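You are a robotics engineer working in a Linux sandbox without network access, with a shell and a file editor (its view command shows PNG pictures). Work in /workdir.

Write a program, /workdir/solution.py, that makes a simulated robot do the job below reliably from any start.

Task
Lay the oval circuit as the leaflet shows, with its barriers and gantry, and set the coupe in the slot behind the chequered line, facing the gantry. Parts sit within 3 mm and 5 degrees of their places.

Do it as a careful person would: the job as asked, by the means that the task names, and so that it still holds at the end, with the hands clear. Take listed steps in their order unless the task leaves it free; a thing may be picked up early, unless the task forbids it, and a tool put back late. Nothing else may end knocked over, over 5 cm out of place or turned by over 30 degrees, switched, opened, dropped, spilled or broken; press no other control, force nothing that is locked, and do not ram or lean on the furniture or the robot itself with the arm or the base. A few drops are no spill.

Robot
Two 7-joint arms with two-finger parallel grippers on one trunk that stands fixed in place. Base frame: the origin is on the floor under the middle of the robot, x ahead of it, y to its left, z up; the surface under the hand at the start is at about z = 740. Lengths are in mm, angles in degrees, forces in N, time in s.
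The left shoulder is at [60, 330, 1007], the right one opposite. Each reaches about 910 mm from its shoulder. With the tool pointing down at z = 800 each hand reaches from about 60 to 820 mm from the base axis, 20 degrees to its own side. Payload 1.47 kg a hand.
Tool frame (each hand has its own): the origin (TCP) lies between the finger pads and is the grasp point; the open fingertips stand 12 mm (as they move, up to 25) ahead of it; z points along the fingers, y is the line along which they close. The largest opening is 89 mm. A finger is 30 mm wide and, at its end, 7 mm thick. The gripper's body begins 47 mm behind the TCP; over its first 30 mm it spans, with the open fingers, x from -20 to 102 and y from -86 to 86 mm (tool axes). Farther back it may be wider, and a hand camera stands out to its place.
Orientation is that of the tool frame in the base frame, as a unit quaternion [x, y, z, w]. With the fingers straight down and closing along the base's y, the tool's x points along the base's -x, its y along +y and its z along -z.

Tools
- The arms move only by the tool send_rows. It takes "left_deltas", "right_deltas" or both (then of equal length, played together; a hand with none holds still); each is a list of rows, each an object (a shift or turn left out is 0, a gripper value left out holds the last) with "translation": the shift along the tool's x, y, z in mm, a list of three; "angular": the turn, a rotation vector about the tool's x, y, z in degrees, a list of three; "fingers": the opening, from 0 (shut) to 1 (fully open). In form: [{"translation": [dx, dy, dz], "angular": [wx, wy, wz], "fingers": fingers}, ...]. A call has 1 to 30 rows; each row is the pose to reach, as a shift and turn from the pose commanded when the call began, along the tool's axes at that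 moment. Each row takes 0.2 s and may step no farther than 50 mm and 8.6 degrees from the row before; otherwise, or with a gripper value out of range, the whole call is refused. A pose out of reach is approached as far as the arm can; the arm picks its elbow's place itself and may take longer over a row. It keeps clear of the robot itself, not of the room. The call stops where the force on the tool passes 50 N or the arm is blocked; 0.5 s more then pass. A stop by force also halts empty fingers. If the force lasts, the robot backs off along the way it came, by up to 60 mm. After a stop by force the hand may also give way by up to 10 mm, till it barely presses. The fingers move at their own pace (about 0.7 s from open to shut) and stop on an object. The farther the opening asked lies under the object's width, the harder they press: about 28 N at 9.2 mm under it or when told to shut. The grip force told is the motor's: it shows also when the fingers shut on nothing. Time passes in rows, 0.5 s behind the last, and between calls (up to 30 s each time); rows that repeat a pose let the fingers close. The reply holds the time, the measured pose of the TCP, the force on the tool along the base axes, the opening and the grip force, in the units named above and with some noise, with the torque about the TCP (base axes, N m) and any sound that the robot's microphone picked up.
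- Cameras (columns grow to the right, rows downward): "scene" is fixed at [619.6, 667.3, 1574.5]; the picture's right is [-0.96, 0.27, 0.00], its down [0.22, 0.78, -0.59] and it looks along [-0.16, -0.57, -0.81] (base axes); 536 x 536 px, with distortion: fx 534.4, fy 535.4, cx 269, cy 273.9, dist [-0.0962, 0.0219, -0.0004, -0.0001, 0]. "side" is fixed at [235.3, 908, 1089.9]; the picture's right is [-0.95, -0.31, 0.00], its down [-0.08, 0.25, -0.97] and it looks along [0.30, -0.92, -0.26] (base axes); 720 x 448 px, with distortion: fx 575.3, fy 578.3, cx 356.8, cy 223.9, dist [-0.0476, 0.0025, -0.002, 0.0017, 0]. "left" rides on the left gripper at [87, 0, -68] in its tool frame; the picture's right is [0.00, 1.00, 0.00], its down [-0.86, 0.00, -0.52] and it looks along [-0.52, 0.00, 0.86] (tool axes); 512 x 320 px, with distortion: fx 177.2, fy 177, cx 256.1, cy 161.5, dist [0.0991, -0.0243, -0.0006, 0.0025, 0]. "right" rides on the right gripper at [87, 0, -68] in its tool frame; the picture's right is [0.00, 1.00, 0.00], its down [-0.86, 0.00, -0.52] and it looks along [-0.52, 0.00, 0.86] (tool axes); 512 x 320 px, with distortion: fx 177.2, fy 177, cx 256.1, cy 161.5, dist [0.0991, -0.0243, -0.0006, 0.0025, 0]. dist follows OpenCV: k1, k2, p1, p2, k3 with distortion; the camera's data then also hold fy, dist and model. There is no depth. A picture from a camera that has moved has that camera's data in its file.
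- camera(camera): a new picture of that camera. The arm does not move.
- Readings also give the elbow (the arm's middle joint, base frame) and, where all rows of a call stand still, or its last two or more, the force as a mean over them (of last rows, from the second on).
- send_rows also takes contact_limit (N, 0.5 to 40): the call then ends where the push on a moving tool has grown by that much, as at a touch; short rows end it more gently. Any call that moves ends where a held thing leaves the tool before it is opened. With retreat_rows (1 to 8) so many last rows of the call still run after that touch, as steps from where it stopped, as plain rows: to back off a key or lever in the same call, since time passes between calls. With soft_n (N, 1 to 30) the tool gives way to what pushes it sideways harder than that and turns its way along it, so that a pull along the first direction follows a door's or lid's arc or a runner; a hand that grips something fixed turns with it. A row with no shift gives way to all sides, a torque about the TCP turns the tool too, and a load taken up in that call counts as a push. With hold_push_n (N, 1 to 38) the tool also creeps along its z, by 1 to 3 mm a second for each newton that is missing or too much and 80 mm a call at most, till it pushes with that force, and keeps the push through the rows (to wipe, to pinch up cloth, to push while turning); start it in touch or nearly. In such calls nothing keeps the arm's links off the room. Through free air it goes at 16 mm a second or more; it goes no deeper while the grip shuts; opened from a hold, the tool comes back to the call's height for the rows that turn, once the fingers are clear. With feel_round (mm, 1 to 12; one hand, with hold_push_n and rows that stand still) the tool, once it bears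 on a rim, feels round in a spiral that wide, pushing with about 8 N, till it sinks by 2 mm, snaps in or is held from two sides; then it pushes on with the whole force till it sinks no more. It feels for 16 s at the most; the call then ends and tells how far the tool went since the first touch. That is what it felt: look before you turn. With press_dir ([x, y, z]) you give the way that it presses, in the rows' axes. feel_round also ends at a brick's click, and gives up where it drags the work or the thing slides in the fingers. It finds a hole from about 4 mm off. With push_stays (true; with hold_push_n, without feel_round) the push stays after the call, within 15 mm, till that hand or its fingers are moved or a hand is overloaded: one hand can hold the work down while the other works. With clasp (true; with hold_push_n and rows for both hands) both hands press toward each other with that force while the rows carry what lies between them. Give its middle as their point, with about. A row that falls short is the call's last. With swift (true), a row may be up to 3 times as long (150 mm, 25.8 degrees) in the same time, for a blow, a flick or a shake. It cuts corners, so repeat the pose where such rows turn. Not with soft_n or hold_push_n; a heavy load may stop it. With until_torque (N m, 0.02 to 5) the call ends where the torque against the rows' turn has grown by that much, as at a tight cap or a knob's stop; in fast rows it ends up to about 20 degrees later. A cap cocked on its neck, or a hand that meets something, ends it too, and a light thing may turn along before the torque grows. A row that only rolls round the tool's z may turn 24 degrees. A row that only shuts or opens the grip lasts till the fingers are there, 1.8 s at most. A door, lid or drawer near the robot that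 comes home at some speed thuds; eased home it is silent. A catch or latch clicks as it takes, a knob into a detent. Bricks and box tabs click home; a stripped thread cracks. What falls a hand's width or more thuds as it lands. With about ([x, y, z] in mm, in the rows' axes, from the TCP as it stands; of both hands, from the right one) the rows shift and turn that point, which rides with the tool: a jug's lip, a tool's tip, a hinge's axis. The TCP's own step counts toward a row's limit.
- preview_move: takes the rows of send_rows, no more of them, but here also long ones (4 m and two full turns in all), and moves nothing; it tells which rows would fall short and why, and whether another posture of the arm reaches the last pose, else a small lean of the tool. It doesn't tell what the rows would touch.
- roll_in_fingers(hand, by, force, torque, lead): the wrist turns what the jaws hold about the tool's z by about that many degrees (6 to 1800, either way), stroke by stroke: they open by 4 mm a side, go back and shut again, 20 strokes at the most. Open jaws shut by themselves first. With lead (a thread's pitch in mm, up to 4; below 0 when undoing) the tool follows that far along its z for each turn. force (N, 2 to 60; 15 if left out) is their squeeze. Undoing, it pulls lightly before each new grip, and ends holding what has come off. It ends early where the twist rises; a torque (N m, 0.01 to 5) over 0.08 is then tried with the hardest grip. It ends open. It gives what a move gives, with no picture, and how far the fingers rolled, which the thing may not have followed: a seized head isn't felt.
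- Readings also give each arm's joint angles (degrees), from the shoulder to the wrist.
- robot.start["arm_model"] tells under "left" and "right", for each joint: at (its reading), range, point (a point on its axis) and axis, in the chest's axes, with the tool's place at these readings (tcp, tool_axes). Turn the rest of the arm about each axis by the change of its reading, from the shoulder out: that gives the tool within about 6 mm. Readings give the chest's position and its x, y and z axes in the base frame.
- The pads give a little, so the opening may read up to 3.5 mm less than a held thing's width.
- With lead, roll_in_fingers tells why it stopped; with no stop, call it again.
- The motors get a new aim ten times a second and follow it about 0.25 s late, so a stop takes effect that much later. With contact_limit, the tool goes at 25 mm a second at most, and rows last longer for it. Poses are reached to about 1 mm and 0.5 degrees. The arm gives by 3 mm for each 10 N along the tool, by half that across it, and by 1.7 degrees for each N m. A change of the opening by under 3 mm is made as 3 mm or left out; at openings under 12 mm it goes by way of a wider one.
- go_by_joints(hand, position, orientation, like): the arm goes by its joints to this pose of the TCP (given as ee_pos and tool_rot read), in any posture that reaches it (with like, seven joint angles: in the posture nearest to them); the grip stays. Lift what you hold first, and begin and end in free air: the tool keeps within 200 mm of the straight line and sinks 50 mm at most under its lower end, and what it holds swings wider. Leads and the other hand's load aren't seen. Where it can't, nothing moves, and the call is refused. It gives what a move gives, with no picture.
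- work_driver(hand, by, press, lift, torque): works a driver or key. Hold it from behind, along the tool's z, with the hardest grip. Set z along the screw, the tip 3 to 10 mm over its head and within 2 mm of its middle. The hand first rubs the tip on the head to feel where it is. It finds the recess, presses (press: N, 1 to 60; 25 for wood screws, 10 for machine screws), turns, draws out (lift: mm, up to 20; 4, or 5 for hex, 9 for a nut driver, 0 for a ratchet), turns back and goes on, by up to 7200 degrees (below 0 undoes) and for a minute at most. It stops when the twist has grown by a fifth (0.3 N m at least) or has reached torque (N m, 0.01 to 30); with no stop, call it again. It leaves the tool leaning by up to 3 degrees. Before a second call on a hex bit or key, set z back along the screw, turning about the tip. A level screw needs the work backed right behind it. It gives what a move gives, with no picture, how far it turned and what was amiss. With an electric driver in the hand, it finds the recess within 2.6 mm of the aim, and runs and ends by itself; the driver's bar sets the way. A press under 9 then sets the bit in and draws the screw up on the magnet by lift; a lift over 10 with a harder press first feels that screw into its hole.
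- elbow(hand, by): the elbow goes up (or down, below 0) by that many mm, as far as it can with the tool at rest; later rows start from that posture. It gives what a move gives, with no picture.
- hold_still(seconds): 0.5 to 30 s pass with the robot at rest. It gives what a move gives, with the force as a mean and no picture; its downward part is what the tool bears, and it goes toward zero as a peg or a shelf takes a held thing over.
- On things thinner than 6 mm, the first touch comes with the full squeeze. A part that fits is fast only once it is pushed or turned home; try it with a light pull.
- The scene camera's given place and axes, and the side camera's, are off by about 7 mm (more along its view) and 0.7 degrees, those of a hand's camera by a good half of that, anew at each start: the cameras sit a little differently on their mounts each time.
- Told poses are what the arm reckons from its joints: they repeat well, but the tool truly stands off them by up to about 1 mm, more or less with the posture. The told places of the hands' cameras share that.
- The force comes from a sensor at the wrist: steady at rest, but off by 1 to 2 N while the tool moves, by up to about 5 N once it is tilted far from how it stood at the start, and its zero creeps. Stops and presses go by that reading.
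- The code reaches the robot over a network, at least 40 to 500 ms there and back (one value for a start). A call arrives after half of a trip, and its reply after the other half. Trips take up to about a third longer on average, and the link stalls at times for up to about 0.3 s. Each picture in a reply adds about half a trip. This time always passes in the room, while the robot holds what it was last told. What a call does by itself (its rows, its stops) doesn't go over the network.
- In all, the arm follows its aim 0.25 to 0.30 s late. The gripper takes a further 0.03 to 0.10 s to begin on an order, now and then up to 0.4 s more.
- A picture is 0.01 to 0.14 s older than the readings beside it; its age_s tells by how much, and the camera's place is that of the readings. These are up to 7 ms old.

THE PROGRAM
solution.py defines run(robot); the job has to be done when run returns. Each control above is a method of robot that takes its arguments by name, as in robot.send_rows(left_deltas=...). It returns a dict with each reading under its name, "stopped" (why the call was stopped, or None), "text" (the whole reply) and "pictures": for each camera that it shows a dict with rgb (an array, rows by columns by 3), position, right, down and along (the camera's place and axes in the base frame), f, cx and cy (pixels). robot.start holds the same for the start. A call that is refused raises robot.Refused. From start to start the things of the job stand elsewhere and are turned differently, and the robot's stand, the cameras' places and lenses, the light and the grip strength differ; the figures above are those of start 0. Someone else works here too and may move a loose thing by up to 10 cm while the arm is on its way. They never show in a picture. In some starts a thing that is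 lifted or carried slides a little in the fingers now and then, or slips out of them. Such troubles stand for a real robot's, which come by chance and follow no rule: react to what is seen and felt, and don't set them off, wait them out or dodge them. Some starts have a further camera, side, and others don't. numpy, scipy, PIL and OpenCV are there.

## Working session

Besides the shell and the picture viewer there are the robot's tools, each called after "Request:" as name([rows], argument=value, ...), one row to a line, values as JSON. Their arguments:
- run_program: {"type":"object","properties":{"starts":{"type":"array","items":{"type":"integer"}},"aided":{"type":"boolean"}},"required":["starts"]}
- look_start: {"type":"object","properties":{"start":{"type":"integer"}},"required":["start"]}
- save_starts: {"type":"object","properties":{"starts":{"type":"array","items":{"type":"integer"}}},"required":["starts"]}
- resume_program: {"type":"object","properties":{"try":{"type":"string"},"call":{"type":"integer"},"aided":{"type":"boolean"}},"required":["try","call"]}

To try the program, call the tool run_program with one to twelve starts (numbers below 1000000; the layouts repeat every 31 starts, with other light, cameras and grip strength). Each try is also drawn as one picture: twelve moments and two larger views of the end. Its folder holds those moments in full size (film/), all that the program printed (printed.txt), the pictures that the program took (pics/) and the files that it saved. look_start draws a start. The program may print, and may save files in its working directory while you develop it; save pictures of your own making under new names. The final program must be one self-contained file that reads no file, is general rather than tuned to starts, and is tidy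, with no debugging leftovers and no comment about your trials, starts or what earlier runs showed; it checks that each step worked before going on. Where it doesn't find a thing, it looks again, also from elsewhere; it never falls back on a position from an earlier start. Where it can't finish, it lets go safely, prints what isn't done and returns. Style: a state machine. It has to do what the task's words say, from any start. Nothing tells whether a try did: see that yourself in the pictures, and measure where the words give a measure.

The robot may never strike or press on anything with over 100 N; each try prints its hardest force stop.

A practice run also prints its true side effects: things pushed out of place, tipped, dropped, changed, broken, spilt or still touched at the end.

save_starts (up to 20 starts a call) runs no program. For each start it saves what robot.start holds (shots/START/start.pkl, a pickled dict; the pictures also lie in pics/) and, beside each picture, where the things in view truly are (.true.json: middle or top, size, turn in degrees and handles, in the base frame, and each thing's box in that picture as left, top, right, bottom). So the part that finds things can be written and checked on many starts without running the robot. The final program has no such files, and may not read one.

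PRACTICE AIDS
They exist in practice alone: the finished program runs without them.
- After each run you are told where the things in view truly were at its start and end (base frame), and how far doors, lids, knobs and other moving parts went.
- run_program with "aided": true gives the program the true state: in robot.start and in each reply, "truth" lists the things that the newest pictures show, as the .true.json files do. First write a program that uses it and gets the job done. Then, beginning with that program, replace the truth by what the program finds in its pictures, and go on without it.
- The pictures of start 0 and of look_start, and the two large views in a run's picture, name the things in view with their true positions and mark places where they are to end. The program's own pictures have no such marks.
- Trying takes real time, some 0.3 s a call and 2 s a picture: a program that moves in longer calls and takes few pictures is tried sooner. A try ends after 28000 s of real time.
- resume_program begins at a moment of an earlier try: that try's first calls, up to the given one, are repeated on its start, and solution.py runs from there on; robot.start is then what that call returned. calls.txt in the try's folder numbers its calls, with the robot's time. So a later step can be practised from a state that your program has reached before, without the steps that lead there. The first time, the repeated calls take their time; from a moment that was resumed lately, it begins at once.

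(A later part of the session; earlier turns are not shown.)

```bash
cd /workdir && cat src/g_planning.py
```

```text
# ---------------------------------------------------------------- planning a carry

Grip = namedtuple("Grip", "tool entry width effort")
Place = namedtuple("Place", "name model pose")
Plan = namedtuple("Plan", "arm part grip opening target place")

TRANSIT_HEIGHT = 135.0
LONGEST_REACH = 712.0
WRIST_TO_TCP = 247.0


def grips_at(site, width, leans, effort=0.0, bite=0.0):
    """The tool poses on a part for either way round and each lean.

    The fingertips go past the site by the bite; with no bite, their lower corner stays level with it.
    """
    grips = []
    for turn, lean in itertools.product((0, 180), sorted({sign * lean for lean in leans for sign in (1, -1)})):
        tip = frame(pitch=lean) if bite else frame(-0.25 * lean, 0, 15 * np.sin(np.radians(abs(lean))), pitch=lean)
        tool = site @ frame(yaw=turn) @ tip @ DOWN @ frame(z=bite - fingertip(width))
        grips.append(Grip(tool, tool, width, effort + (lean / 12) ** 2))
    return grips


def slanted(grips, site, rolls):
    """Grips that meet a light, thin wall at a slant, for more reach; it tips over to the pads as they shut."""
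    return [grip._replace(entry=site @ frame(roll=roll) @ inverse(site) @ grip.tool, effort=grip.effort + 3 + (roll / 12) ** 2)
            for grip, roll in itertools.product(grips, rolls)]


GRIPS = {
    CURVE: [grip for angle in (0, 12, -12) for grip in
            grips_at(along_arc(CURVE_RADIUS, angle, 2) @ frame(0, 1), 57.8, (0, 10, 20), abs(angle) / 6)],
    SHORT: [grip for x in (0, 12, -12) for grip in grips_at(frame(x, 0, 2), 55.8, (0, 10, 20), abs(x) / 6)],
    BARRIER: [grip for angle in (0, 6, -6) for grip in
              grips_at(along_arc(BARRIER_RADIUS, angle, 3) @ frame(0, 0.5), 3.4, (0, 10, 20, 30), abs(angle) / 3)],
    GANTRY: (grips_at(frame(z=48.3), 56.5, (0, 10, 20, 35, 45), 0, 14) + grips_at(frame(z=48.3, yaw=90), 12.8, (0, 10, 20), 4, 8)),
    COUPE: grips_at(frame(-2, 0, 7), 32.6, (0, 8, 16)),
}
GRIPS[BARRIER] += slanted(grips_at(frame(0, 0.5, 6), 3.4, (0, 12)), frame(0, 0.5, 8), (-22, -13, 13, 22))


def circuit_places(terminal):
    """Where the parts go, in the leaflet's order."""
    bends = [("far right", 1, 135), ("far left", -1, -135), ("near right", 1, 45), ("near left", -1, -45)]
    bends = [(name, terminal @ frame(side * SHORT_LENGTH, -CURVE_RADIUS, yaw=yaw)) for name, side, yaw in bends]
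    return ([Place(name + " curve", CURVE, centre @ frame(0, -CURVE_RADIUS)) for name, centre in bends]
            + [Place(name + " short straight", SHORT, terminal @ frame(side * SHORT_LENGTH / 2, -2 * CURVE_RADIUS))
               for name, side in (("right", 1), ("left", -1))]
            + [Place(name + " barrier", BARRIER, centre @ frame(0, -BARRIER_RADIUS, TRACK_HEIGHT)) for name, centre in bends]
            + [Place("gantry", GANTRY, terminal @ frame(GANTRY_PEGS[0], 0, TRACK_HEIGHT)),
               Place("coupe", COUPE, terminal @ frame(COUPE_PLACE, 0, TRACK_HEIGHT))])


def alike(model, pose):
    """The poses in which a part looks the same as in this one."""
    return [pose, pose @ frame(yaw=180)] if model in (SHORT, GANTRY) else [pose]


def hand_boxes(width, opening):
    """Low and high corners of boxes round the hand's +y half while its fingers go between these openings."""
    outer, tip = opening / 2, fingertip(width)
    return np.array([[(-15, width / 2, tip - 42), (15, outer + 7, tip)],
                     [(-8.5, width / 2, tip - 42), (8.5, outer + 13, tip - 7)],
                     [(-18, 0, -47), (18, outer + 20, tip - 38)],
                     [(-20, 0, -80), (45, max(outer + 41, 60), -47)],
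                     [(45, 0, -110), (102, 45, -47)],
                     [(-45, 0, -200), (45, 60, -100)]])


def hand_points(width, opening):
    grids = [np.stack(np.meshgrid(*np.linspace(low, high, 4).T), -1).reshape(-1, 3) for low, high in hand_boxes(width, opening)]
    return np.vstack(grids + [grid * [1, -1, 1] for grid in grids])


def leaflet_room(points):
    """How far points stay from the space that the leaflet may take up behind the mat."""
    slope = np.radians(LEAFLET_SLOPE)
    ahead = (LEAFLET_FOOT - points[:, 0]) * np.sin(slope) + (points[:, 2] + MAT_THICKNESS) * np.cos(slope)
    return np.maximum(ahead, abs(points[:, 1]) - LEAFLET_SPAN).min()


def hand_room(tool, width, opening, obstacles):
    """The hand's distance from the nearest obstacle point, the leaflet and the table."""
    corners = apply(tool, hand_points(width, opening))
    room = min(10.0, leaflet_room(corners) + 5, 10.0 if corners[:, 2].min() > -3 else 0.0)
    points = apply(inverse(tool), obstacles[np.hypot(*(obstacles[:, :2] - tool[:2, 3]).T) < 130])
    points[:, 1] = abs(points[:, 1])
    for low, high in hand_boxes(width, opening):
        room = np.linalg.norm(points - np.clip(points, low, high), axis=1).min(initial=room)
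    return room


def best_opening(tool, width, obstacles, gaps):
    """The cost of and the opening for putting the hand in a place; the cost is infinite where it does not fit."""
    choices = []
    for gap in gaps:
        room = hand_room(tool, width, width + 2 * gap, obstacles)
        choices.append((np.inf if room < 0.8 else max(0, 5 - room) + (max(gaps) - gap) / 4, width + 2 * gap))
    return min(choices)


def clouds_of(parts):
    return np.vstack([part.cloud for part in parts])


def reach_cost(arm, tool):
    tool = arm.in_base(tool)
    stretch = np.linalg.norm(apply(tool, [0, 0, -WRIST_TO_TCP]) - arm.linkage.points[0])
    if stretch > LONGEST_REACH or arm.side * tool[1, 3] < -130:
        return np.inf
    return (max(stretch - 560, 0) / 110) ** 2 + max(stretch - 690, 0) / 8


def overhead(tool):
    """The pose at transit height from which the hand goes down to a tool pose."""
    tool = tool @ frame(z=-40)
    return raised(tool, max(TRANSIT_HEIGHT - tool[2, 3], 10))


def carry_path(start, end, turn, load, obstacles):
    """Tool poses that lift a load (points in the tool's axes) and take it over the obstacles to above the end."""
    rest = Rotation.from_matrix(start[:3, :3].T @ frame(yaw=-turn)[:3, :3] @ end[:3, :3]).as_rotvec(degrees=True)
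    count = int(max(np.linalg.norm(end[:2, 3] - start[:2, 3]) / 26, (abs(turn) + np.linalg.norm(rest)) / 5.5)) + 3
    bow = np.clip((start[0, 3] + end[0, 3]) / 2 - 30, 0, 4 * count)
    poses = []
    for share in np.linspace(0, 1, count + 1):
        eased = share - 0.07 * np.sin(2 * np.pi * share)
        rotation = (frame(yaw=turn * eased) @ start @ nudge(np.r_[0, 0, 0, rest * eased]))[:3, :3]
        poses.append(rigid(rotation, start[:3, 3] + (end[:3, 3] - start[:3, 3]) * eased - [bow * np.sin(np.pi * share) ** 2, 0, 0]))
    cell, origin = 5, np.array([-450, -750])
    relief = np.zeros((180, 300), np.float32)
    np.maximum.at(relief, tuple(((obstacles[:, :2] - origin) // cell).astype(int).T), obstacles[:, 2])
    relief = np.maximum(cv2.dilate(relief, np.ones((9, 9))), TRACK_HEIGHT)
    height = max(start[2, 3], end[2, 3]) + 14
    for pose in poses:
        points = apply(pose, load)
        under = relief[tuple(np.clip((points[:, :2] - origin) // cell, 0, np.array(relief.shape) - 1).astype(int).T)]
        height = max(height, pose[2, 3] + (under - points[:, 2]).max() + 13)
    lift = [raised(start, by) for by in np.linspace(0, height - start[2, 3], int((height - start[2, 3]) / 10) + 2)[1:]]
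    return lift + [raised(pose, height - pose[2, 3]) for pose in poses[1:]]


def route(arm, joints, start, end, load, obstacles):
    """A carry path that the arm can follow from these joint angles, turning either way round; None if there is none."""
    change = end[:3, :3] @ start[:3, :3].T
    short = np.degrees(np.arctan2(change[1, 0] - change[0, 1], change[0, 0] + change[1, 1]))
    for turn in (short, short - np.copysign(360, short)):
        path, posture = carry_path(start, end, turn, load, obstacles), joints
        for pose in path + [end]:
            posture = arm.linkage.solve(arm.in_base(pose), posture)
            if posture is None or arm.linkage.slack(posture) < 6 or leaflet_room(apply(pose, load)) < -5:
                break
            elbow = arm.linkage.forward(posture)[1][3]
            if apply(inverse(arm.mat), elbow)[1] < -480 and elbow[1] < arm.linkage.points[0, 1] - 40:
                break
        else:
            return path
    return None


def load_points(model, hold, width):
    """Points of the hand and of what it holds, in the tool's axes."""
    return np.vstack([apply(hold, model.cloud[::9]), apply(hold, model.corners), hand_points(width, width)])


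def carry_options(arms, part, targets, place, others):
    """The ways to take a part to one of the targets that leave room for the hand, each with its cost."""
    obstacles, options = clouds_of(others), []
    for grip in GRIPS[part.model]:
        start = part.pose @ grip.entry
        ends = [(target, target @ grip.tool) for target in targets]
        reaches = [(reach_cost(arm, start) + reach_cost(arm, end), arm, target, end) for arm in arms for target, end in ends]
        reaches = [entry for entry in reaches if entry[0] < np.inf and max(tilt_of(start @ DOWN), tilt_of(entry[3] @ DOWN)) < 62]
        if reaches:
            cost, opening = best_opening(start, grip.width, obstacles, (9, 4))
            cost += grip.effort + (tilt_of(start @ DOWN) / 20) ** 2
            for reach, arm, target, end in reaches if cost < np.inf else []:
                total = cost + reach + best_opening(end, grip.width, obstacles, (3,))[0] / 3
                total += abs(wrap(yaw_of(end) - yaw_of(start))) / 200 + np.linalg.norm(end[:2, 3] - start[:2, 3]) / 400
                if total < np.inf:
                    options.append((total, Plan(arm, part, grip, opening, target, place)))
    return options


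def workable(plan, parts):
    """Whether the arm's joints allow all of a plan."""
    arm, start = plan.arm, plan.part.pose @ plan.grip.entry
    joints = arm.linkage.upright(arm.in_base(overhead(start)))
    if joints is None or arm.linkage.slack(joints) < 7:
        return False
    joints = arm.linkage.solve(arm.in_base(start), joints)
    if joints is None:
        return False
    load = load_points(plan.part.model, inverse(plan.grip.tool), plan.grip.width)
    obstacles = clouds_of(part for part in parts if part is not plan.part)
    return route(arm, joints, start, plan.target @ plan.grip.tool, load, obstacles) is not None


def cheapest(options, parts, dearest=np.inf):
    """The cheapest workable plan and its cost."""
    for cost, plan in sorted(options, key=lambda option: option[0])[:24]:
        if cost < dearest and workable(plan, parts):
            return cost, plan
    return np.inf, None


def distance_between(first, second):
    """The level distance between two clouds."""
    return cKDTree(first[:, :2]).query(second[::2, :2])[0].min()


def free_spots(part, others, reserved):
    """Poses on the mat, well clear of the other parts and of reserved points, in which a part may be set down."""
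    taken = cKDTree(np.vstack([clouds_of(others)] + reserved)[:, :2])
    spots = []
    for x, y, yaw in itertools.product(range(-125, 126, 25), range(-375, 376, 25), range(0, 360, 45)):
        pose = frame(x, y, 0, yaw)
        points = apply(pose, part.model.cloud[::23])[:, :2]
        beside_stand = (points[:, 0] > 35) & (points[:, 1] < -305)
        if (abs(points) < MAT_HALF - 8).all() and not beside_stand.any() and taken.query(points, distance_upper_bound=28)[0].min() > 27:
            spots.append(pose)
    return spots


def plan_aside(arms, part, parts, reserved, place=None):
    """A plan that sets a part down in a free spot; given a place, in one from which it can go on there."""
    others = [other for other in parts if other is not part]
    aim = (place.pose if place else part.pose)[:2, 3]

    def awkwardness(spot):
        upright = spot @ frame(z=30) @ DOWN
        reach = sorted(min(reach_cost(arm, upright), 9) for arm in arms)
        return reach[0] + (reach[1] if place else 0) + np.linalg.norm(spot[:2, 3] - aim) / 200

    spots = sorted(free_spots(part, others, reserved), key=awkwardness)
    best = np.inf, None
    for spot in spots[:16] + spots[16::max(len(spots) // 40, 1)]:
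        cost, plan = cheapest(carry_options(arms, part, [spot], None, others), parts, best[0])
        if plan and place:
            moved = Part(part.model, spot)
            cost += cheapest(carry_options(arms, moved, alike(part.model, place.pose), place, others), others + [moved])[0]
        if cost < best[0]:
            best = cost, plan
        if best[0] < (7 if place else 4):
            break
    return best


def plan_step(arms, parts, place, open_places, penalties):
    """The next carry toward filling a place: straight there, by way of a free spot, or of a part that is in the way."""
    loose = [part for part in parts if part.place is None and part.model is not TERMINAL]
    suitable = [part for part in loose if part.model is place.model]
    site = apply(place.pose, place.model.cloud)
    reserved = [apply(later.pose, later.model.cloud) for later in open_places]
    in_the_way = [part for part in loose if distance_between(site, part.cloud) < 7]
    if len(in_the_way) == 1 and in_the_way[0] in suitable:
        suitable, in_the_way = in_the_way, []
    if not in_the_way:
        options = []
        for part in suitable:
            others = [other for other in parts if other is not part]
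            bonus = 1.5 * (distance_between(np.vstack(reserved), part.cloud) < 20)
            options += [(cost - bonus + penalties(plan), plan)
                        for cost, plan in carry_options(arms, part, alike(place.model, place.pose), place, others)]
        best = cheapest(options, parts)
        for part in suitable if best[0] > 12 else []:
            cost, plan = plan_aside(arms, part, parts, [], place)
            best = min(best, (cost + 5, plan), key=lambda option: option[0])
        if best[1]:
            return best[1]
        crowded = np.vstack([site] + [part.cloud for part in suitable])
        gaps = {part: distance_between(crowded, part.cloud) for part in loose if part not in suitable}
        in_the_way = sorted((part for part in gaps if gaps[part] < 45), key=gaps.get)
    for part in in_the_way:
        plan = plan_aside(arms, part, parts, reserved + [other.cloud for other in suitable])[1]
        if plan:
            return plan
    return None
```

```bash
cd /workdir && cat src/h_job.py
```

```text
# ---------------------------------------------------------------- the job

SET = {TERMINAL: 1, CURVE: 4, SHORT: 2, COUPE: 1, GANTRY: 1, BARRIER: 4}
RIM = {CURVE: 10.0, SHORT: 10.0, BARRIER: 8.0, GANTRY: 8.0, COUPE: 3.0}
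HOVER = 4.0
SURVEY = [(-80, 215, -12), (60, 215, -12), (0, 340, -90), (0, 110, -90)]
SECOND_SURVEY = [(70, 100, -30), (-90, 90, -30), (70, 350, -20), (-80, 360, -20), (-50, 440, -90), (80, 440, -90)]
PARKED = {"left": (380, 450, 1020), "right": (330, -330, 1050)}
IN_HAND = np.array([3, 0.4, 3, 0.5, 5, 0.7])


Joint = namedtuple("Joint", "point pose")


def about(point, turn):
    return frame(*point) @ turn @ inverse(frame(*point))


class Pecks:
    """Where to try a joint next, given where it did not go in."""

    def __init__(self):
        self.grid = np.stack(np.meshgrid(*[np.arange(-3, 3.1, 0.25)] * 2, indexing="ij"), -1)
        self.belief = 1 / (1 + (self.grid ** 2).sum(-1) / 0.8) ** 2.5

    def next(self):
        return self.grid.reshape(-1, 2)[cv2.blur(self.belief, (5, 5), borderType=cv2.BORDER_CONSTANT).argmax()]

    def failed(self, aimed, landed):
        for spot, factor in ((landed, 0.1), (aimed, 0.5)):
            self.belief[np.linalg.norm(self.grid - spot, axis=-1) < 0.7] *= factor


class Job:
    """The state machine: each state does one step, checks it and returns the next state."""

    def __init__(self, robot):
        self.robot = robot
        self.arms = [Arm(robot, "left"), Arm(robot, "right")]
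        self.parked = set()
        self.parts, self.places, self.wanted = [], [], dict(SET)
        self.recent = []
        self.plan = self.hold = self.target = None
        self.setbacks = []

    def run(self):
        state = self.survey
        while state:
            trace(self, state)
            state = state()

    # ------------------------------------------------------------ moving about

    def rise(self, arm):
        if arm.pose[2, 3] < TRANSIT_HEIGHT - 5:
            arm.move(raised(arm.on_mat(arm.aim), TRANSIT_HEIGHT - arm.pose[2, 3]))

    def park(self, arm):
        if arm not in self.parked:
            self.rise(arm)
            if arm.travel(arm.on_mat(frame(*PARKED[arm.name], yaw=-25 * arm.side) @ DOWN)):
                self.parked.add(arm)

    def go_over(self, arm, pose):
        """Takes an empty hand to a pose above the mat, with the other hand out of the way."""
        for other in self.arms:
            if other is not arm:
                self.park(other)
        self.parked.discard(arm)
        self.rise(arm)
        return arm.travel(pose)

    def viewpoints(self, spots):
        return [(arm, frame(x, arm.side * y, TRANSIT_HEIGHT, arm.side * yaw) @ DOWN) for arm in self.arms for x, y, yaw in spots]

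    # ------------------------------------------------------------ keeping track of the parts

    def others(self, part):
        return [other for other in self.parts if other is not part]

    def missing(self):
        counts = {model: count - sum(part.model is model for part in self.parts) for model, count in self.wanted.items()}
        return {model: count for model, count in counts.items() if count > 0}

    def find_missing(self, views):
        for model, count in self.missing().items():
            self.parts += search(model, count, views, self.parts)

    def refresh(self, view):
        """Checks the loose parts that a view shows well, and forgets those that are gone."""
        self.recent = [view]
        for part in [part for part in self.parts if part.place is None]:
            clear = view.without(self.others(part))
            if np.linalg.norm(part.middle - view.pose[:3, 3]) < 270 and share_in_view(part.model, part.pose, clear) > 0.8:
                result = measure(part.model, part.pose, [clear], (1, 0))
                note('refresh', part.model.name, round(result.match, 2), step_between(part.pose, result.pose))
                if result.match < LOOKS[part.model].good - 0.1 or gap_between(part.pose, result.pose)[0] > 4:
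                    self.parts.remove(part)

    def open_places(self):
        return [place for place in self.places if not any(part.place is place for part in self.parts)]

    def hosts(self, place):
        """The laid pieces of track that a part in this place joins or stands on."""
        track = [part for part in self.parts if part.place and part.model.ends]
        if not place.model.ends:
            return [min(track, key=lambda part: np.linalg.norm(part.place.pose[:2, 3] - place.pose[:2, 3]))]
        return [part for part in track if part.place is not place and any(
            gap_between(place.pose @ own, part.place.pose @ end)[0] < 5 for own in place.model.ends for end in part.model.ends)]

    def joints(self, place):
        """For each host of a place: the point of the part that meets it, and the part's pose that fits there."""
        joints = []
        for host in self.hosts(place):
            points = [end[:3, 3] for end in place.model.ends] or [np.zeros(3)]
            point = min(points, key=lambda point: np.linalg.norm(apply(place.pose, point) - host.middle))
            fitting = host.pose @ inverse(host.place.pose) @ place.pose
            if place.model.ends:
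                turn = np.clip(wrap(yaw_of(place.pose) - yaw_of(fitting)), -0.4, 0.4)
                fitting = fitting @ about(point, frame(yaw=turn))
            joints.append(Joint(point, fitting))
        return joints

    def setback(self, reason):
        """Notes that the plan failed, so that another is preferred."""
        note('SETBACK', reason)
        self.setbacks.append(self.plan)
        return self.choose

    def penalty(self, plan):
        """The extra cost of a plan like one that failed, or of one whose camera would look away from the joint."""
        tool = inverse(plan.target @ plan.grip.tool)
        blind = plan.part.model.ends and all(apply(tool, host.middle)[0] < 0 for host in self.hosts(plan.place))
        return 3 * bool(blind) + sum(4 for failed in self.setbacks if failed.part is plan.part and failed.arm is plan.arm
                                     and gap_between(failed.grip.entry, plan.grip.entry)[1] < 5)

    # ------------------------------------------------------------ states

    def survey(self):
        pictures = [View(picture) for picture in self.robot.start["pictures"].values()]
        mat = find_mat(pictures, frame(560, 0, MAT_HEIGHT), 240, range(-12, 13, 3))
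        for arm in self.arms:
            arm.mat = mat
        views = []
        for arm, pose in self.viewpoints(SURVEY):
            if self.go_over(arm, pose):
                view = arm.picture()
                if not views:
                    view.pose = inverse(find_mat([view], np.eye(4), 45, [0])) @ view.pose
                view.doubt = locate_camera(view, (8.0, 1.5), (14, 8, 4, 2, 1.5, 1.5))
                views.append(view)
                calibrate(self.arms, views)
        self.find_missing(views)
        terminal = self.parts[0]
        terminal.place = Place("terminal track", TERMINAL, terminal.pose)
        self.places = circuit_places(terminal.pose)
        return self.choose

    def look_for_missing(self):
        self.find_missing(self.recent)
        for arm, pose in self.viewpoints(SURVEY) + self.viewpoints(SECOND_SURVEY):
            if self.missing() and self.go_over(arm, pose):
                self.refresh(arm.look())
                self.find_missing(self.recent)
        for model, count in self.missing().items():
            self.wanted[model] -= count
        return self.choose

    def choose(self):
        if self.missing():
            return self.look_for_missing
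        places = self.open_places()
        if not places or len(self.setbacks) > 6:
            return self.finish
        self.plan = plan_step(self.arms, self.parts, places[0], places, self.penalty)
        return self.approach if self.plan else self.finish

    def approach(self):
        arm, part, grip = self.plan[:3]
        if not self.go_over(arm, overhead(part.pose @ grip.entry)):
            return self.setback("no way to the part")
        self.refresh(arm.look())
        if self.missing():
            return self.choose
        if not arm.move(part.pose @ grip.entry @ frame(z=-32), opening=self.plan.opening):
            return self.setback("no way down to the part")
        view = arm.look()
        self.recent = [view]
        result = measure(part.model, part.pose, [view.without(self.others(part))])
        distance, angle = gap_between(part.pose, result.pose)
        note('near', round(result.match, 2), step_between(part.pose, result.pose))
        if result.match < LOOKS[part.model].good - 0.1:
            self.parts.remove(part)
            return self.choose
        part.pose = result.pose
        return self.grasp if distance < 5 and angle < 6 else self.choose

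    def grasp(self):
        arm, part, grip = self.plan[:3]
        entry = part.pose @ grip.entry
        arm.move(entry @ frame(z=-24))
        arm.move(entry, pace=5, contact_limit=6)
        if gap_between(arm.pose, entry)[0] > 3:
            return self.setback("the fingers met something")
        arm.set_opening(grip.width - 12)
        note('opening', arm.opening, grip.width)
        if not self.holding():
            arm.set_opening(self.plan.opening)
            return self.setback("nothing in the fingers")
        view = arm.look().without(self.others(part))
        nominal = arm.pose @ inverse(grip.tool)
        flat = tilt_of(part.pose) < 0.5 and grip.entry is grip.tool
        expected = levelled(nominal, part.pose[2, 3]) if flat else nominal
        result = fit(part.model, expected, [view], np.array([3, 1, 0.01, 0.01, 0.01, 2]) if flat else IN_HAND, (1, 0))
        self.hold = inverse(arm.pose) @ result.pose
        note('hold', flat, round(result.match, 2), round(result.seen), step_between(nominal, result.pose))
        return self.carry

    def holding(self):
        width = self.plan.grip.width
        return max(width - 5, 1.5) < self.plan.arm.opening < width + 3

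    def carry(self):
        arm, part, grip, _, target, place = self.plan
        if place and gap_between(target, place.pose)[1] > 90:
            self.hold, target = self.hold @ frame(yaw=180), place.pose
        self.target = target
        end = raised(target, RIM[part.model] + HOVER) @ inverse(self.hold)
        path = route(arm, arm.joints, arm.pose, end, load_points(part.model, self.hold, grip.width), clouds_of(self.others(part)))
        if path is None:
            arm.set_opening(self.plan.opening)
            return self.setback("no way to carry it")
        arrived = arm.follow(path)
        if not self.holding():
            return self.recover
        note('arrived', arrived, arm.joints)
        return self.seat if place else self.set_down

    def look_at_load(self):
        """Measures anew the held part's hosts and how it sits in the fingers."""
        arm, part, _, _, _, place = self.plan
        view = arm.look()
        self.recent = [view]
        part.pose = arm.pose @ self.hold
        result = fit(part.model, part.pose, [view], IN_HAND, (1, 0))
        points = part.model.cloud[::7]
        note('load', round(result.match, 2), round(result.seen), step_between(part.pose, result.pose), 'px', np.linalg.norm(view.pixels(apply(result.pose, points)) - view.pixels(apply(part.pose, points)), axis=1).mean())
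        for host in self.hosts(place) if place else []:
            seen = fit(host.model, host.pose, [view.without(self.others(host))], np.array([2, 2, 0.01, 0.01, 0.01, 2]), (1, 0))
            note('host', host.place.name, round(seen.match, 2), round(seen.seen), step_between(host.pose, seen.pose)[[0, 1, 5]])
            if seen.seen > 3500 and seen.match > 0.5:
                host.pose = seen.pose

    def load_at(self, point):
        return apply(self.plan.arm.pose @ self.hold, point)

    def peck(self, pose, point, clear, depth):
        """Tries spots round a pose of the held part, from clear above it, till its point sinks to that depth under it."""
        arm, pecks, wanted = self.plan.arm, Pecks(), apply(pose, point)
        for _ in range(8):
            offset = pecks.next()
            arm.settle(frame(*offset, clear) @ pose @ inverse(self.hold), apply(self.hold, point), pace=4)
            before = self.load_at(point) - wanted
            arm.lower(self.load_at(point)[2] - wanted[2] + depth, pace=1.5, contact_limit=3)
            miss = self.load_at(point) - wanted
            note('peck', offset, before, miss, bool(arm.stopped))
            if not self.holding():
                return False
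            if miss[2] < -depth / 2:
                return True
            pecks.failed(offset, miss[:2])
            arm.lower(miss[2] - clear)
        return False

    def seat(self):
        arm, part, _, _, _, place = self.plan
        rim = RIM[part.model]
        self.look_at_load()
        arm.move(raised(self.joints(place)[0].pose, rim + HOVER) @ inverse(self.hold), pace=8, contact_limit=6)
        for _ in range(2):
            self.look_at_load()
            joints = self.joints(place)
            if len(joints) == 1:
                entered = self.peck(raised(joints[0].pose, rim), joints[0].point, 2.5, 3.0)
            else:
                first, last = sorted(joints, key=lambda joint: apply(self.hold, joint.point)[0])
                lean = frame(pitch=3.5 * np.sign(first.point[0]))
                entered = self.peck(raised(first.pose, rim) @ about(first.point, lean), first.point, 2.5, 2.4)
                entered = entered and self.peck(raised(last.pose, rim) @ about(last.point, lean), last.point, 1.7, 2.4)
            if entered:
                break
            arm.move(raised(joints[0].pose, rim + HOVER) @ inverse(self.hold), pace=4)
        here = arm.on_mat(arm.aim) @ self.hold
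        arm.move(levelled(here, min(here[2, 3], place.pose[2, 3] + 6.5)) @ inverse(self.hold), pace=2, contact_limit=5)
        if part.model.ends:
            arm.settle(raised(place.pose, 2.0) @ inverse(self.hold), pace=1.5, contact_limit=8)
        arm.lower(self.load_at(np.zeros(3))[2] - place.pose[2, 3] + 1.5, pace=1.2, contact_limit=3)
        note('seat', step_between(place.pose, arm.pose @ self.hold), arm.force, bool(arm.stopped))
        return self.release

    def set_down(self):
        arm = self.plan.arm
        self.look_at_load()
        arm.move(raised(self.target, 8) @ inverse(self.hold), pace=8, contact_limit=6)
        arm.move(raised(self.target, -1.5) @ inverse(self.hold), pace=1.5, contact_limit=3)
        return self.release

    def release(self):
        arm, part, grip = self.plan[:3]
        part.pose = arm.pose @ self.hold
        obstacles = clouds_of(self.others(part))
        arm.set_opening(best_opening(arm.pose, grip.width, obstacles, (7, 3))[1])
        arm.move(arm.on_mat(arm.aim) @ frame(z=-32), pace=12)
        return self.check

    def check(self):
        arm, part, _, _, _, place = self.plan
        view = arm.look()
        self.recent = [view]
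        hosts = self.hosts(place) if place else []
        clear = view.without([other for other in self.others(part) if part.model.ends or other not in hosts])
        result = fit(part.model, levelled(part.pose, self.target[2, 3]), [clear], FLAT, (1, 0))
        note('check', round(result.match, 2), step_between(part.pose, result.pose), step_between(self.target, result.pose)[[0, 1, 5]])
        part.pose, part.place = result.pose, place
        for host in hosts:
            seen = fit(host.model, host.pose, [view.without(self.others(host))], np.array([2, 2, 0.01, 0.01, 0.01, 2]), (1, 0))
            note('host', host.place.name, round(seen.match, 2), round(seen.seen), step_between(host.pose, seen.pose)[[0, 1, 5]], step_between(host.place.pose, seen.pose)[[0, 1, 5]])
            if seen.seen > 3500 and seen.match > 0.5:
                host.pose = seen.pose
        return self.choose

    def recover(self):
        arm, part = self.plan[:2]
        self.parts.remove(part)
        arm.set_opening(FULL_OPENING)
        self.rise(arm)
        self.recent = [arm.look()]
        return self.setback("dropped")

    def finish(self):
        for arm in self.arms:
            self.park(arm)
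        for place in self.open_places():
            print("Not done:", place.name)
```

```bash
cd /workdir && ls runs | tail -8 && grep -n "==\|SETBACK\|search\|look_for\|finish\|recover" runs/012_start7/trace.txt | cut -c1-220
```

```text
008_start30
008_start4
008_start7
009_start0
010_start7
011_start7
012_start2
012_start7
3:== 18 approach right curve at [-48.8 -98.9 0.01 105.6 -0.01 -0.00] -> far right curve lean 0 open 76
23:== 38 approach left curve at [-48.7 110.4 -0.00 116.7 -0.00 0.00] -> far left curve lean 0 open 76
43:== 61 approach right curve at [-103.9 -425.7 -0.02 -115.5 -0.01 -0.01] -> near right curve lean 0 open 76
63:== 83 approach left curve at [-112.9 364.6 0.02 88.3 -0.02 0.01] -> near left curve lean 0 open 76
84:== 106 approach right short straight at [45.4 -248.9 -0.00 2.07 -0.00 0.00] -> right short straight lean 0 open 74
105:== 130 approach left short straight at [5.25 327.4 0.01 20.9 0.00 0.00] -> left short straight lean 0 open 74
129:== 156 approach right barrier at [121.0 -151.5 -0.00 -58.9 0.00 0.00] -> far right barrier lean 0 open 21
149:== 180 approach left barrier at [133.3 190.3 -0.00 -90.0 0.00 0.00] -> far left barrier lean 0 open 21
169:== 203 approach right barrier at [133.0 -334.9 0.00 -90.0 -0.00 0.00] -> near right barrier lean 0 open 21
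173:207 look_for_missing
174:    search coupe 1
175:    search coupe 1
177:    search coupe 1
180:    search coupe 1
181:    search coupe 1
182:    search coupe 1 [75.6 -366.3 5.01 -90.3 0.16 1.86]
184:== 219 approach right barrier at [133.0 -334.9 0.00 -90.0 -0.00 0.00] -> near right barrier lean 0 open 21
188:221 look_for_missing
189:    search coupe 1
190:    search coupe 1
192:    search coupe 1
195:    search coupe 1
196:    search barrier 1 [146.4 397.2 0.00 -157.9 0.00 -0.00]
197:    search coupe 1
198:    search coupe 1 [76.0 -366.7 4.64 -90.4 -0.03 1.88]
200:== 233 approach right barrier at [133.0 -334.9 0.00 -90.0 -0.00 0.00] -> near right barrier lean 0 open 21
204:235 look_for_missing
205:    search coupe 1
206:    search coupe 1
208:    search coupe 1
211:    search coupe 1
212:    search barrier 1 [146.4 397.2 0.00 -157.9 0.00 0.00]
213:    search coupe 1
214:    search coupe 1 [74.9 -365.9 5.46 -90.4 0.15 1.92]
216:== 247 approach right barrier at [133.0 -334.9 0.00 -90.0 -0.00 0.00] -> near right barrier lean 0 open 21
220:249 look_for_missing
221:    search coupe 1
222:    search coupe 1
224:    search coupe 1
227:    search coupe 1
228:    search barrier 1
229:    search coupe 1
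230:    search barrier 1 [-7.89 -122.5 8.98 -176.5 -0.26 -97.0]
231:    search coupe 1 [74.0 -365.5 5.79 -90.0 0.14 1.25]
233:== 261 approach right barrier at [133.0 -334.9 0.00 -90.0 -0.00 0.00] -> near right barrier lean 0 open 21
237:263 look_for_missing
238:    search coupe 1
239:    search barrier 1 [133.2 -334.8 0.00 -90.5 -0.00 0.00]
240:    search coupe 1
242:    search coupe 1
244:    search coupe 1
245:    search coupe 1
246:    search coupe 1 [74.0 -365.6 5.77 -90.2 0.20 1.24]
248:== 275 approach right barrier at [133.2 -334.8 0.00 -90.5 -0.00 0.00] -> near right barrier lean 0 open 21
252:277 look_for_missing
253:    search coupe 1
254:    search coupe 1
256:    search coupe 1
258:    search coupe 1
259:    search coupe 1
260:    search coupe 1 [73.8 -365.3 6.13 -89.9 0.25 1.49]
262:== 289 approach right barrier at [133.2 -334.8 0.00 -90.5 -0.00 0.00] -> near right barrier lean 0 open 21
283:310 finish
```

```bash
cd /workdir && grep -n "==\|SETBACK\|search\|look_for\|finish\|recover" runs/012_start2/trace.txt | cut -c1-220
```

```text
3:== 18 approach right short straight at [56.1 -167.8 -0.00 174.2 0.00 -0.00] -> [50.0 -225.0 0.00] lean 0 open 74
18:== 34 approach right curve at [-78.9 -215.8 0.01 134.5 0.00 -0.00] -> far right curve lean 0 open 76
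38:== 56 approach left curve at [2.13 184.3 -0.01 87.3 0.00 -0.00] -> far left curve lean 0 open 76
46:67 recover
47:    SETBACK dropped
49:70 look_for_missing
50:    search curve 1 [2.49 181.1 0.00 87.2 -0.00 -0.00]
52:== 70 approach left curve at [2.49 181.1 0.00 87.2 -0.00 -0.00] -> far left curve lean 0 open 76
73:== 92 approach left curve at [-108.9 -28.4 -0.03 -77.5 0.02 0.01] -> near right curve lean 0 open 76
93:== 113 approach left curve at [-142.8 323.5 0.00 86.7 -0.00 0.01] -> near left curve lean 0 open 76
114:== 140 approach right short straight at [50.4 -224.9 0.00 -0.08 0.00 0.00] -> right short straight lean 0 open 74
137:== 168 approach left short straight at [-1.79 347.4 0.02 160.7 -0.00 -0.01] -> left short straight lean 0 open 74
163:== 197 approach right barrier at [137.2 -396.7 0.00 91.3 -0.00 -0.00] -> far right barrier lean 0 open 21
184:== 218 approach left barrier at [133.3 190.2 -0.00 -89.9 0.00 0.00] -> far left barrier lean 0 open 21
191:229 recover
192:    SETBACK dropped
194:232 look_for_missing
195:    search barrier 1 [131.3 186.4 0.00 -90.5 0.00 0.00]
197:== 232 approach left barrier at [131.3 186.4 0.00 -90.5 0.00 0.00] -> far left barrier lean 0 open 21
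204:241 recover
205:    SETBACK dropped
207:244 look_for_missing
208:    search barrier 1 [68.2 176.7 0.00 -36.2 0.00 0.00]
210:== 244 approach left barrier at [148.3 410.3 -0.00 127.2 -0.00 -0.00] -> far left barrier lean 0 open 21
214:246 look_for_missing
215:    search barrier 1 [151.6 409.6 7.52 127.3 2.88 -8.73]
217:== 246 approach left barrier at [151.6 409.6 7.52 127.3 2.88 -8.73] -> far left barrier lean 0 open 21
221:248 look_for_missing
222:    search barrier 1 [147.7 413.6 6.83 127.0 -2.98 -7.73]
224:== 248 approach left barrier at [147.7 413.6 6.83 127.0 -2.98 -7.73] -> far left barrier lean 0 open 21
245:== 267 approach right barrier at [137.2 -142.0 0.00 88.6 -0.00 -0.00] -> near right barrier lean 0 open 21
265:== 290 approach left barrier at [68.2 176.7 0.00 -36.2 0.00 0.00] -> near left barrier lean 0 open 11
268:294 look_for_missing
269:    search barrier 1 [64.9 177.3 6.69 -36.4 3.14 -5.75]
271:== 294 approach left barrier at [64.9 177.3 6.69 -36.4 3.14 -5.75] -> near left barrier lean 0 open 11
275:== 298 approach left barrier at [68.1 176.8 0.00 -36.8 0.00 0.00] -> near left barrier lean 0 open 11
282:308 recover
283:    SETBACK dropped
285:311 look_for_missing
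286:    search barrier 1 [-25.0 156.5 12.3 -94.9 -1.15 -0.69]
288:== 311 approach left barrier at [-25.0 156.5 12.3 -94.9 -1.15 -0.69] -> near left barrier lean 0 open 21
291:== 315 approach left barrier at [-26.0 158.2 10.3 -94.1 1.26 -7.18] -> near left barrier lean 13 open 21
294:320 finish
```

```bash
cd /workdir && sed -n '169,200p;262,283p' runs/012_start7/trace.txt | cut -c1-200; echo ------; sed -n '38,52p;184,230p;265,294p' runs/012_start2/trace.txt | cut -c1-200
```

```text
== 203 approach right barrier at [133.0 -334.9 0.00 -90.0 -0.00 0.00] -> near right barrier lean 0 open 21
    refresh coupe 0.76 [-2.94 0.93 4.40 -2.68 0.66 0.50]
    refresh barrier 0.94 [-0.11 0.28 -0.00 -0.00 0.00 -0.34]
207 choose
207 look_for_missing
    search coupe 1
    search coupe 1
    refresh gantry 0.83 [-0.00 -0.09 -0.00 -0.00 -0.00 0.16]
    search coupe 1
    refresh gantry 0.85 [0.14 -0.30 -0.00 -0.00 -0.00 0.16]
    refresh barrier 0.91 [-0.04 0.04 0.00 0.00 0.00 0.00]
    search coupe 1
    search coupe 1
    search coupe 1 [75.6 -366.3 5.01 -90.3 0.16 1.86]
219 choose
== 219 approach right barrier at [133.0 -334.9 0.00 -90.0 -0.00 0.00] -> near right barrier lean 0 open 21
    refresh barrier 0.94 [-0.21 0.24 -0.00 -0.00 0.00 -0.44]
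    refresh coupe 0.75 [-3.01 1.03 4.55 -2.93 -0.40 0.44]
221 choose
221 look_for_missing
    search coupe 1
    search coupe 1
    refresh gantry 0.84 [-0.04 -0.13 -0.00 -0.00 -0.00 0.07]
    search coupe 1
    refresh gantry 0.84 [0.08 -0.18 -0.00 -0.00 -0.00 0.21]
    refresh barrier 0.91 [3.00 -2.66 5.03 -1.47 -1.88 -0.96]
    search coupe 1
    search barrier 1 [146.4 397.2 0.00 -157.9 0.00 -0.00]
    search coupe 1
    search coupe 1 [76.0 -366.7 4.64 -90.4 -0.03 1.88]
233 choose
== 233 approach right barrier at [133.0 -334.9 0.00 -90.0 -0.00 0.00] -> near right barrier lean 0 open 21
== 289 approach right barrier at [133.2 -334.8 0.00 -90.5 -0.00 0.00] -> near right barrier lean 0 open 21
    refresh barrier 0.94 [0.02 0.02 0.00 -0.00 -0.00 -0.01]
    refresh coupe 0.77 [-1.17 2.17 2.21 -3.07 -0.76 0.16]
    near 0.91 [-0.15 0.04 0.00 -0.00 -0.00 0.35]
293 grasp
    opening 3.60 3.40
    hold True 0.87 807 [0.42 0.37 -0.21 0.02 0.22 0.13]
297 carry
    arrived True [16.4 14.0 17.4 128.1 -6.40 38.6 -96.8]
298 seat
    load 0.75 860 [-1.53 -0.39 2.11 -0.28 0.61 -0.02] px 0.78
    host near right curve 0.88 6541 [-0.10 -0.02 -0.04]
    load 0.79 865 [-1.49 -0.36 2.56 -0.46 0.11 0.03] px 1.19
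    host near right curve 0.90 7526 [-0.03 0.01 -0.02]
    peck [0.00 0.00] [0.03 -0.32 2.28] [0.03 -0.52 -2.32] False
    seat [0.70 0.49 -0.15 0.24 -0.06 0.24] [0.10 -0.10 0.50] True
307 release
309 check
    check 0.86 [0.13 -0.11 0.15 -0.24 0.06 -0.06] [0.83 0.38 0.19]
    host near right curve 0.90 6309 [0.03 0.02 0.03] [0.25 0.29 0.20]
310 choose
310 finish
------
== 56 approach left curve at [2.13 184.3 -0.01 87.3 0.00 -0.00] -> far left curve lean 0 open 76
    refresh curve 0.93 [-0.00 -0.03 0.01 0.00 -0.00 -0.06]
    refresh barrier 0.94 [-0.15 -0.15 0.00 -0.00 0.00 0.04]
    near 0.93 [-0.03 -0.07 0.01 0.00 -0.00 -0.07]
62 grasp
    opening 57.10 57.80
    hold True 0.91 12981 [0.14 -1.13 -1.33 -0.02 -0.06 0.47]
66 carry
67 recover
    SETBACK dropped
70 choose
70 look_for_missing
    search curve 1 [2.49 181.1 0.00 87.2 -0.00 -0.00]
70 choose
== 70 approach left curve at [2.49 181.1 0.00 87.2 -0.00 -0.00] -> far left curve lean 0 open 76
== 218 approach left barrier at [133.3 190.2 -0.00 -89.9 0.00 0.00] -> far left barrier lean 0 open 21
    refresh barrier 0.93 [-0.02 -0.25 0.00 -0.00 -0.00 0.13]
    near 0.92 [0.07 -0.20 0.00 -0.00 0.00 0.00]
224 grasp
    opening 3.60 3.40
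    hold True 0.90 686 [-0.23 -0.29 0.47 -0.14 0.12 0.18]
228 carry
229 recover
    SETBACK dropped
232 choose
232 look_for_missing
    search barrier 1 [131.3 186.4 0.00 -90.5 0.00 0.00]
232 choose
== 232 approach left barrier at [131.3 186.4 0.00 -90.5 0.00 0.00] -> far left barrier lean 0 open 21
    refresh barrier 0.94 [-0.06 0.05 0.00 0.00 0.00 -0.06]
    near 0.91 [0.06 -0.03 0.00 0.00 0.00 -0.14]
236 grasp
    opening 3.60 3.40
    hold True 0.91 697 [0.47 -0.20 0.42 0.06 0.29 0.46]
240 carry
241 recover
    SETBACK dropped
244 choose
244 look_for_missing
    search barrier 1 [68.2 176.7 0.00 -36.2 0.00 0.00]
244 choose
== 244 approach left barrier at [148.3 410.3 -0.00 127.2 -0.00 -0.00] -> far left barrier lean 0 open 21
    refresh gantry 0.89 [-0.04 -0.11 -0.00 -0.00 0.00 -0.01]
    refresh barrier 0.93 [-2.54 -2.20 7.26 -8.69 2.71 0.37]
246 choose
246 look_for_missing
    search barrier 1 [151.6 409.6 7.52 127.3 2.88 -8.73]
246 choose
== 246 approach left barrier at [151.6 409.6 7.52 127.3 2.88 -8.73] -> far left barrier lean 0 open 21
    refresh gantry 0.88 [0.01 -0.12 -0.00 -0.00 -0.00 0.17]
    refresh barrier 0.94 [3.09 3.28 -6.95 8.74 -2.86 -0.46]
248 choose
248 look_for_missing
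    search barrier 1 [147.7 413.6 6.83 127.0 -2.98 -7.73]
248 choose
== 248 approach left barrier at [147.7 413.6 6.83 127.0 -2.98 -7.73] -> far left barrier lean 0 open 21
    refresh gantry 0.89 [0.01 -0.22 -0.00 -0.00 -0.00 0.18]
    refresh barrier 0.94 [-1.06 -0.05 -1.14 -0.10 0.88 0.23]
    near 0.93 [-0.65 1.35 -2.57 4.33 0.85 -0.14]
252 grasp
    opening 3.60 3.40
    hold False 0.92 632 [-1.24 -0.24 -0.47 0.30 3.34 -0.87]
== 290 approach left barrier at [68.2 176.7 0.00 -36.2 0.00 0.00] -> near left barrier lean 0 open 11
    refresh barrier 0.95 [-2.97 -1.47 6.67 -5.76 3.12 -0.03]
294 choose
294 look_for_missing
    search barrier 1 [64.9 177.3 6.69 -36.4 3.14 -5.75]
294 choose
== 294 approach left barrier at [64.9 177.3 6.69 -36.4 3.14 -5.75] -> near left barrier lean 0 open 11
    refresh barrier 0.93 [0.05 -0.40 0.93 -3.36 0.21 -0.18]
    near 0.95 [3.17 2.09 -6.35 5.75 -3.11 -0.53]
298 choose
== 298 approach left barrier at [68.1 176.8 0.00 -36.8 0.00 0.00] -> near left barrier lean 0 open 11
    refresh barrier 0.94 [0.04 0.13 -0.00 -0.00 -0.00 0.45]
    near 0.94 [0.16 0.08 0.00 0.00 -0.00 0.40]
303 grasp
    opening 3.60 3.40
    hold True 0.92 681 [-0.14 -0.24 -0.60 -0.04 0.11 0.17]
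307 carry
308 recover
    SETBACK dropped
311 choose
311 look_for_missing
    search barrier 1 [-25.0 156.5 12.3 -94.9 -1.15 -0.69]
311 choose
== 311 approach left barrier at [-25.0 156.5 12.3 -94.9 -1.15 -0.69] -> near left barrier lean 0 open 21
    near 0.88 [-1.63 -1.09 -1.94 -6.49 2.35 0.95]
315 choose
== 315 approach left barrier at [-26.0 158.2 10.3 -94.1 1.26 -7.18] -> near left barrier lean 13 open 21
    near 0.90 [-9.57 5.15 -10.0 7.18 -1.27 0.07]
320 choose
320 finish
```

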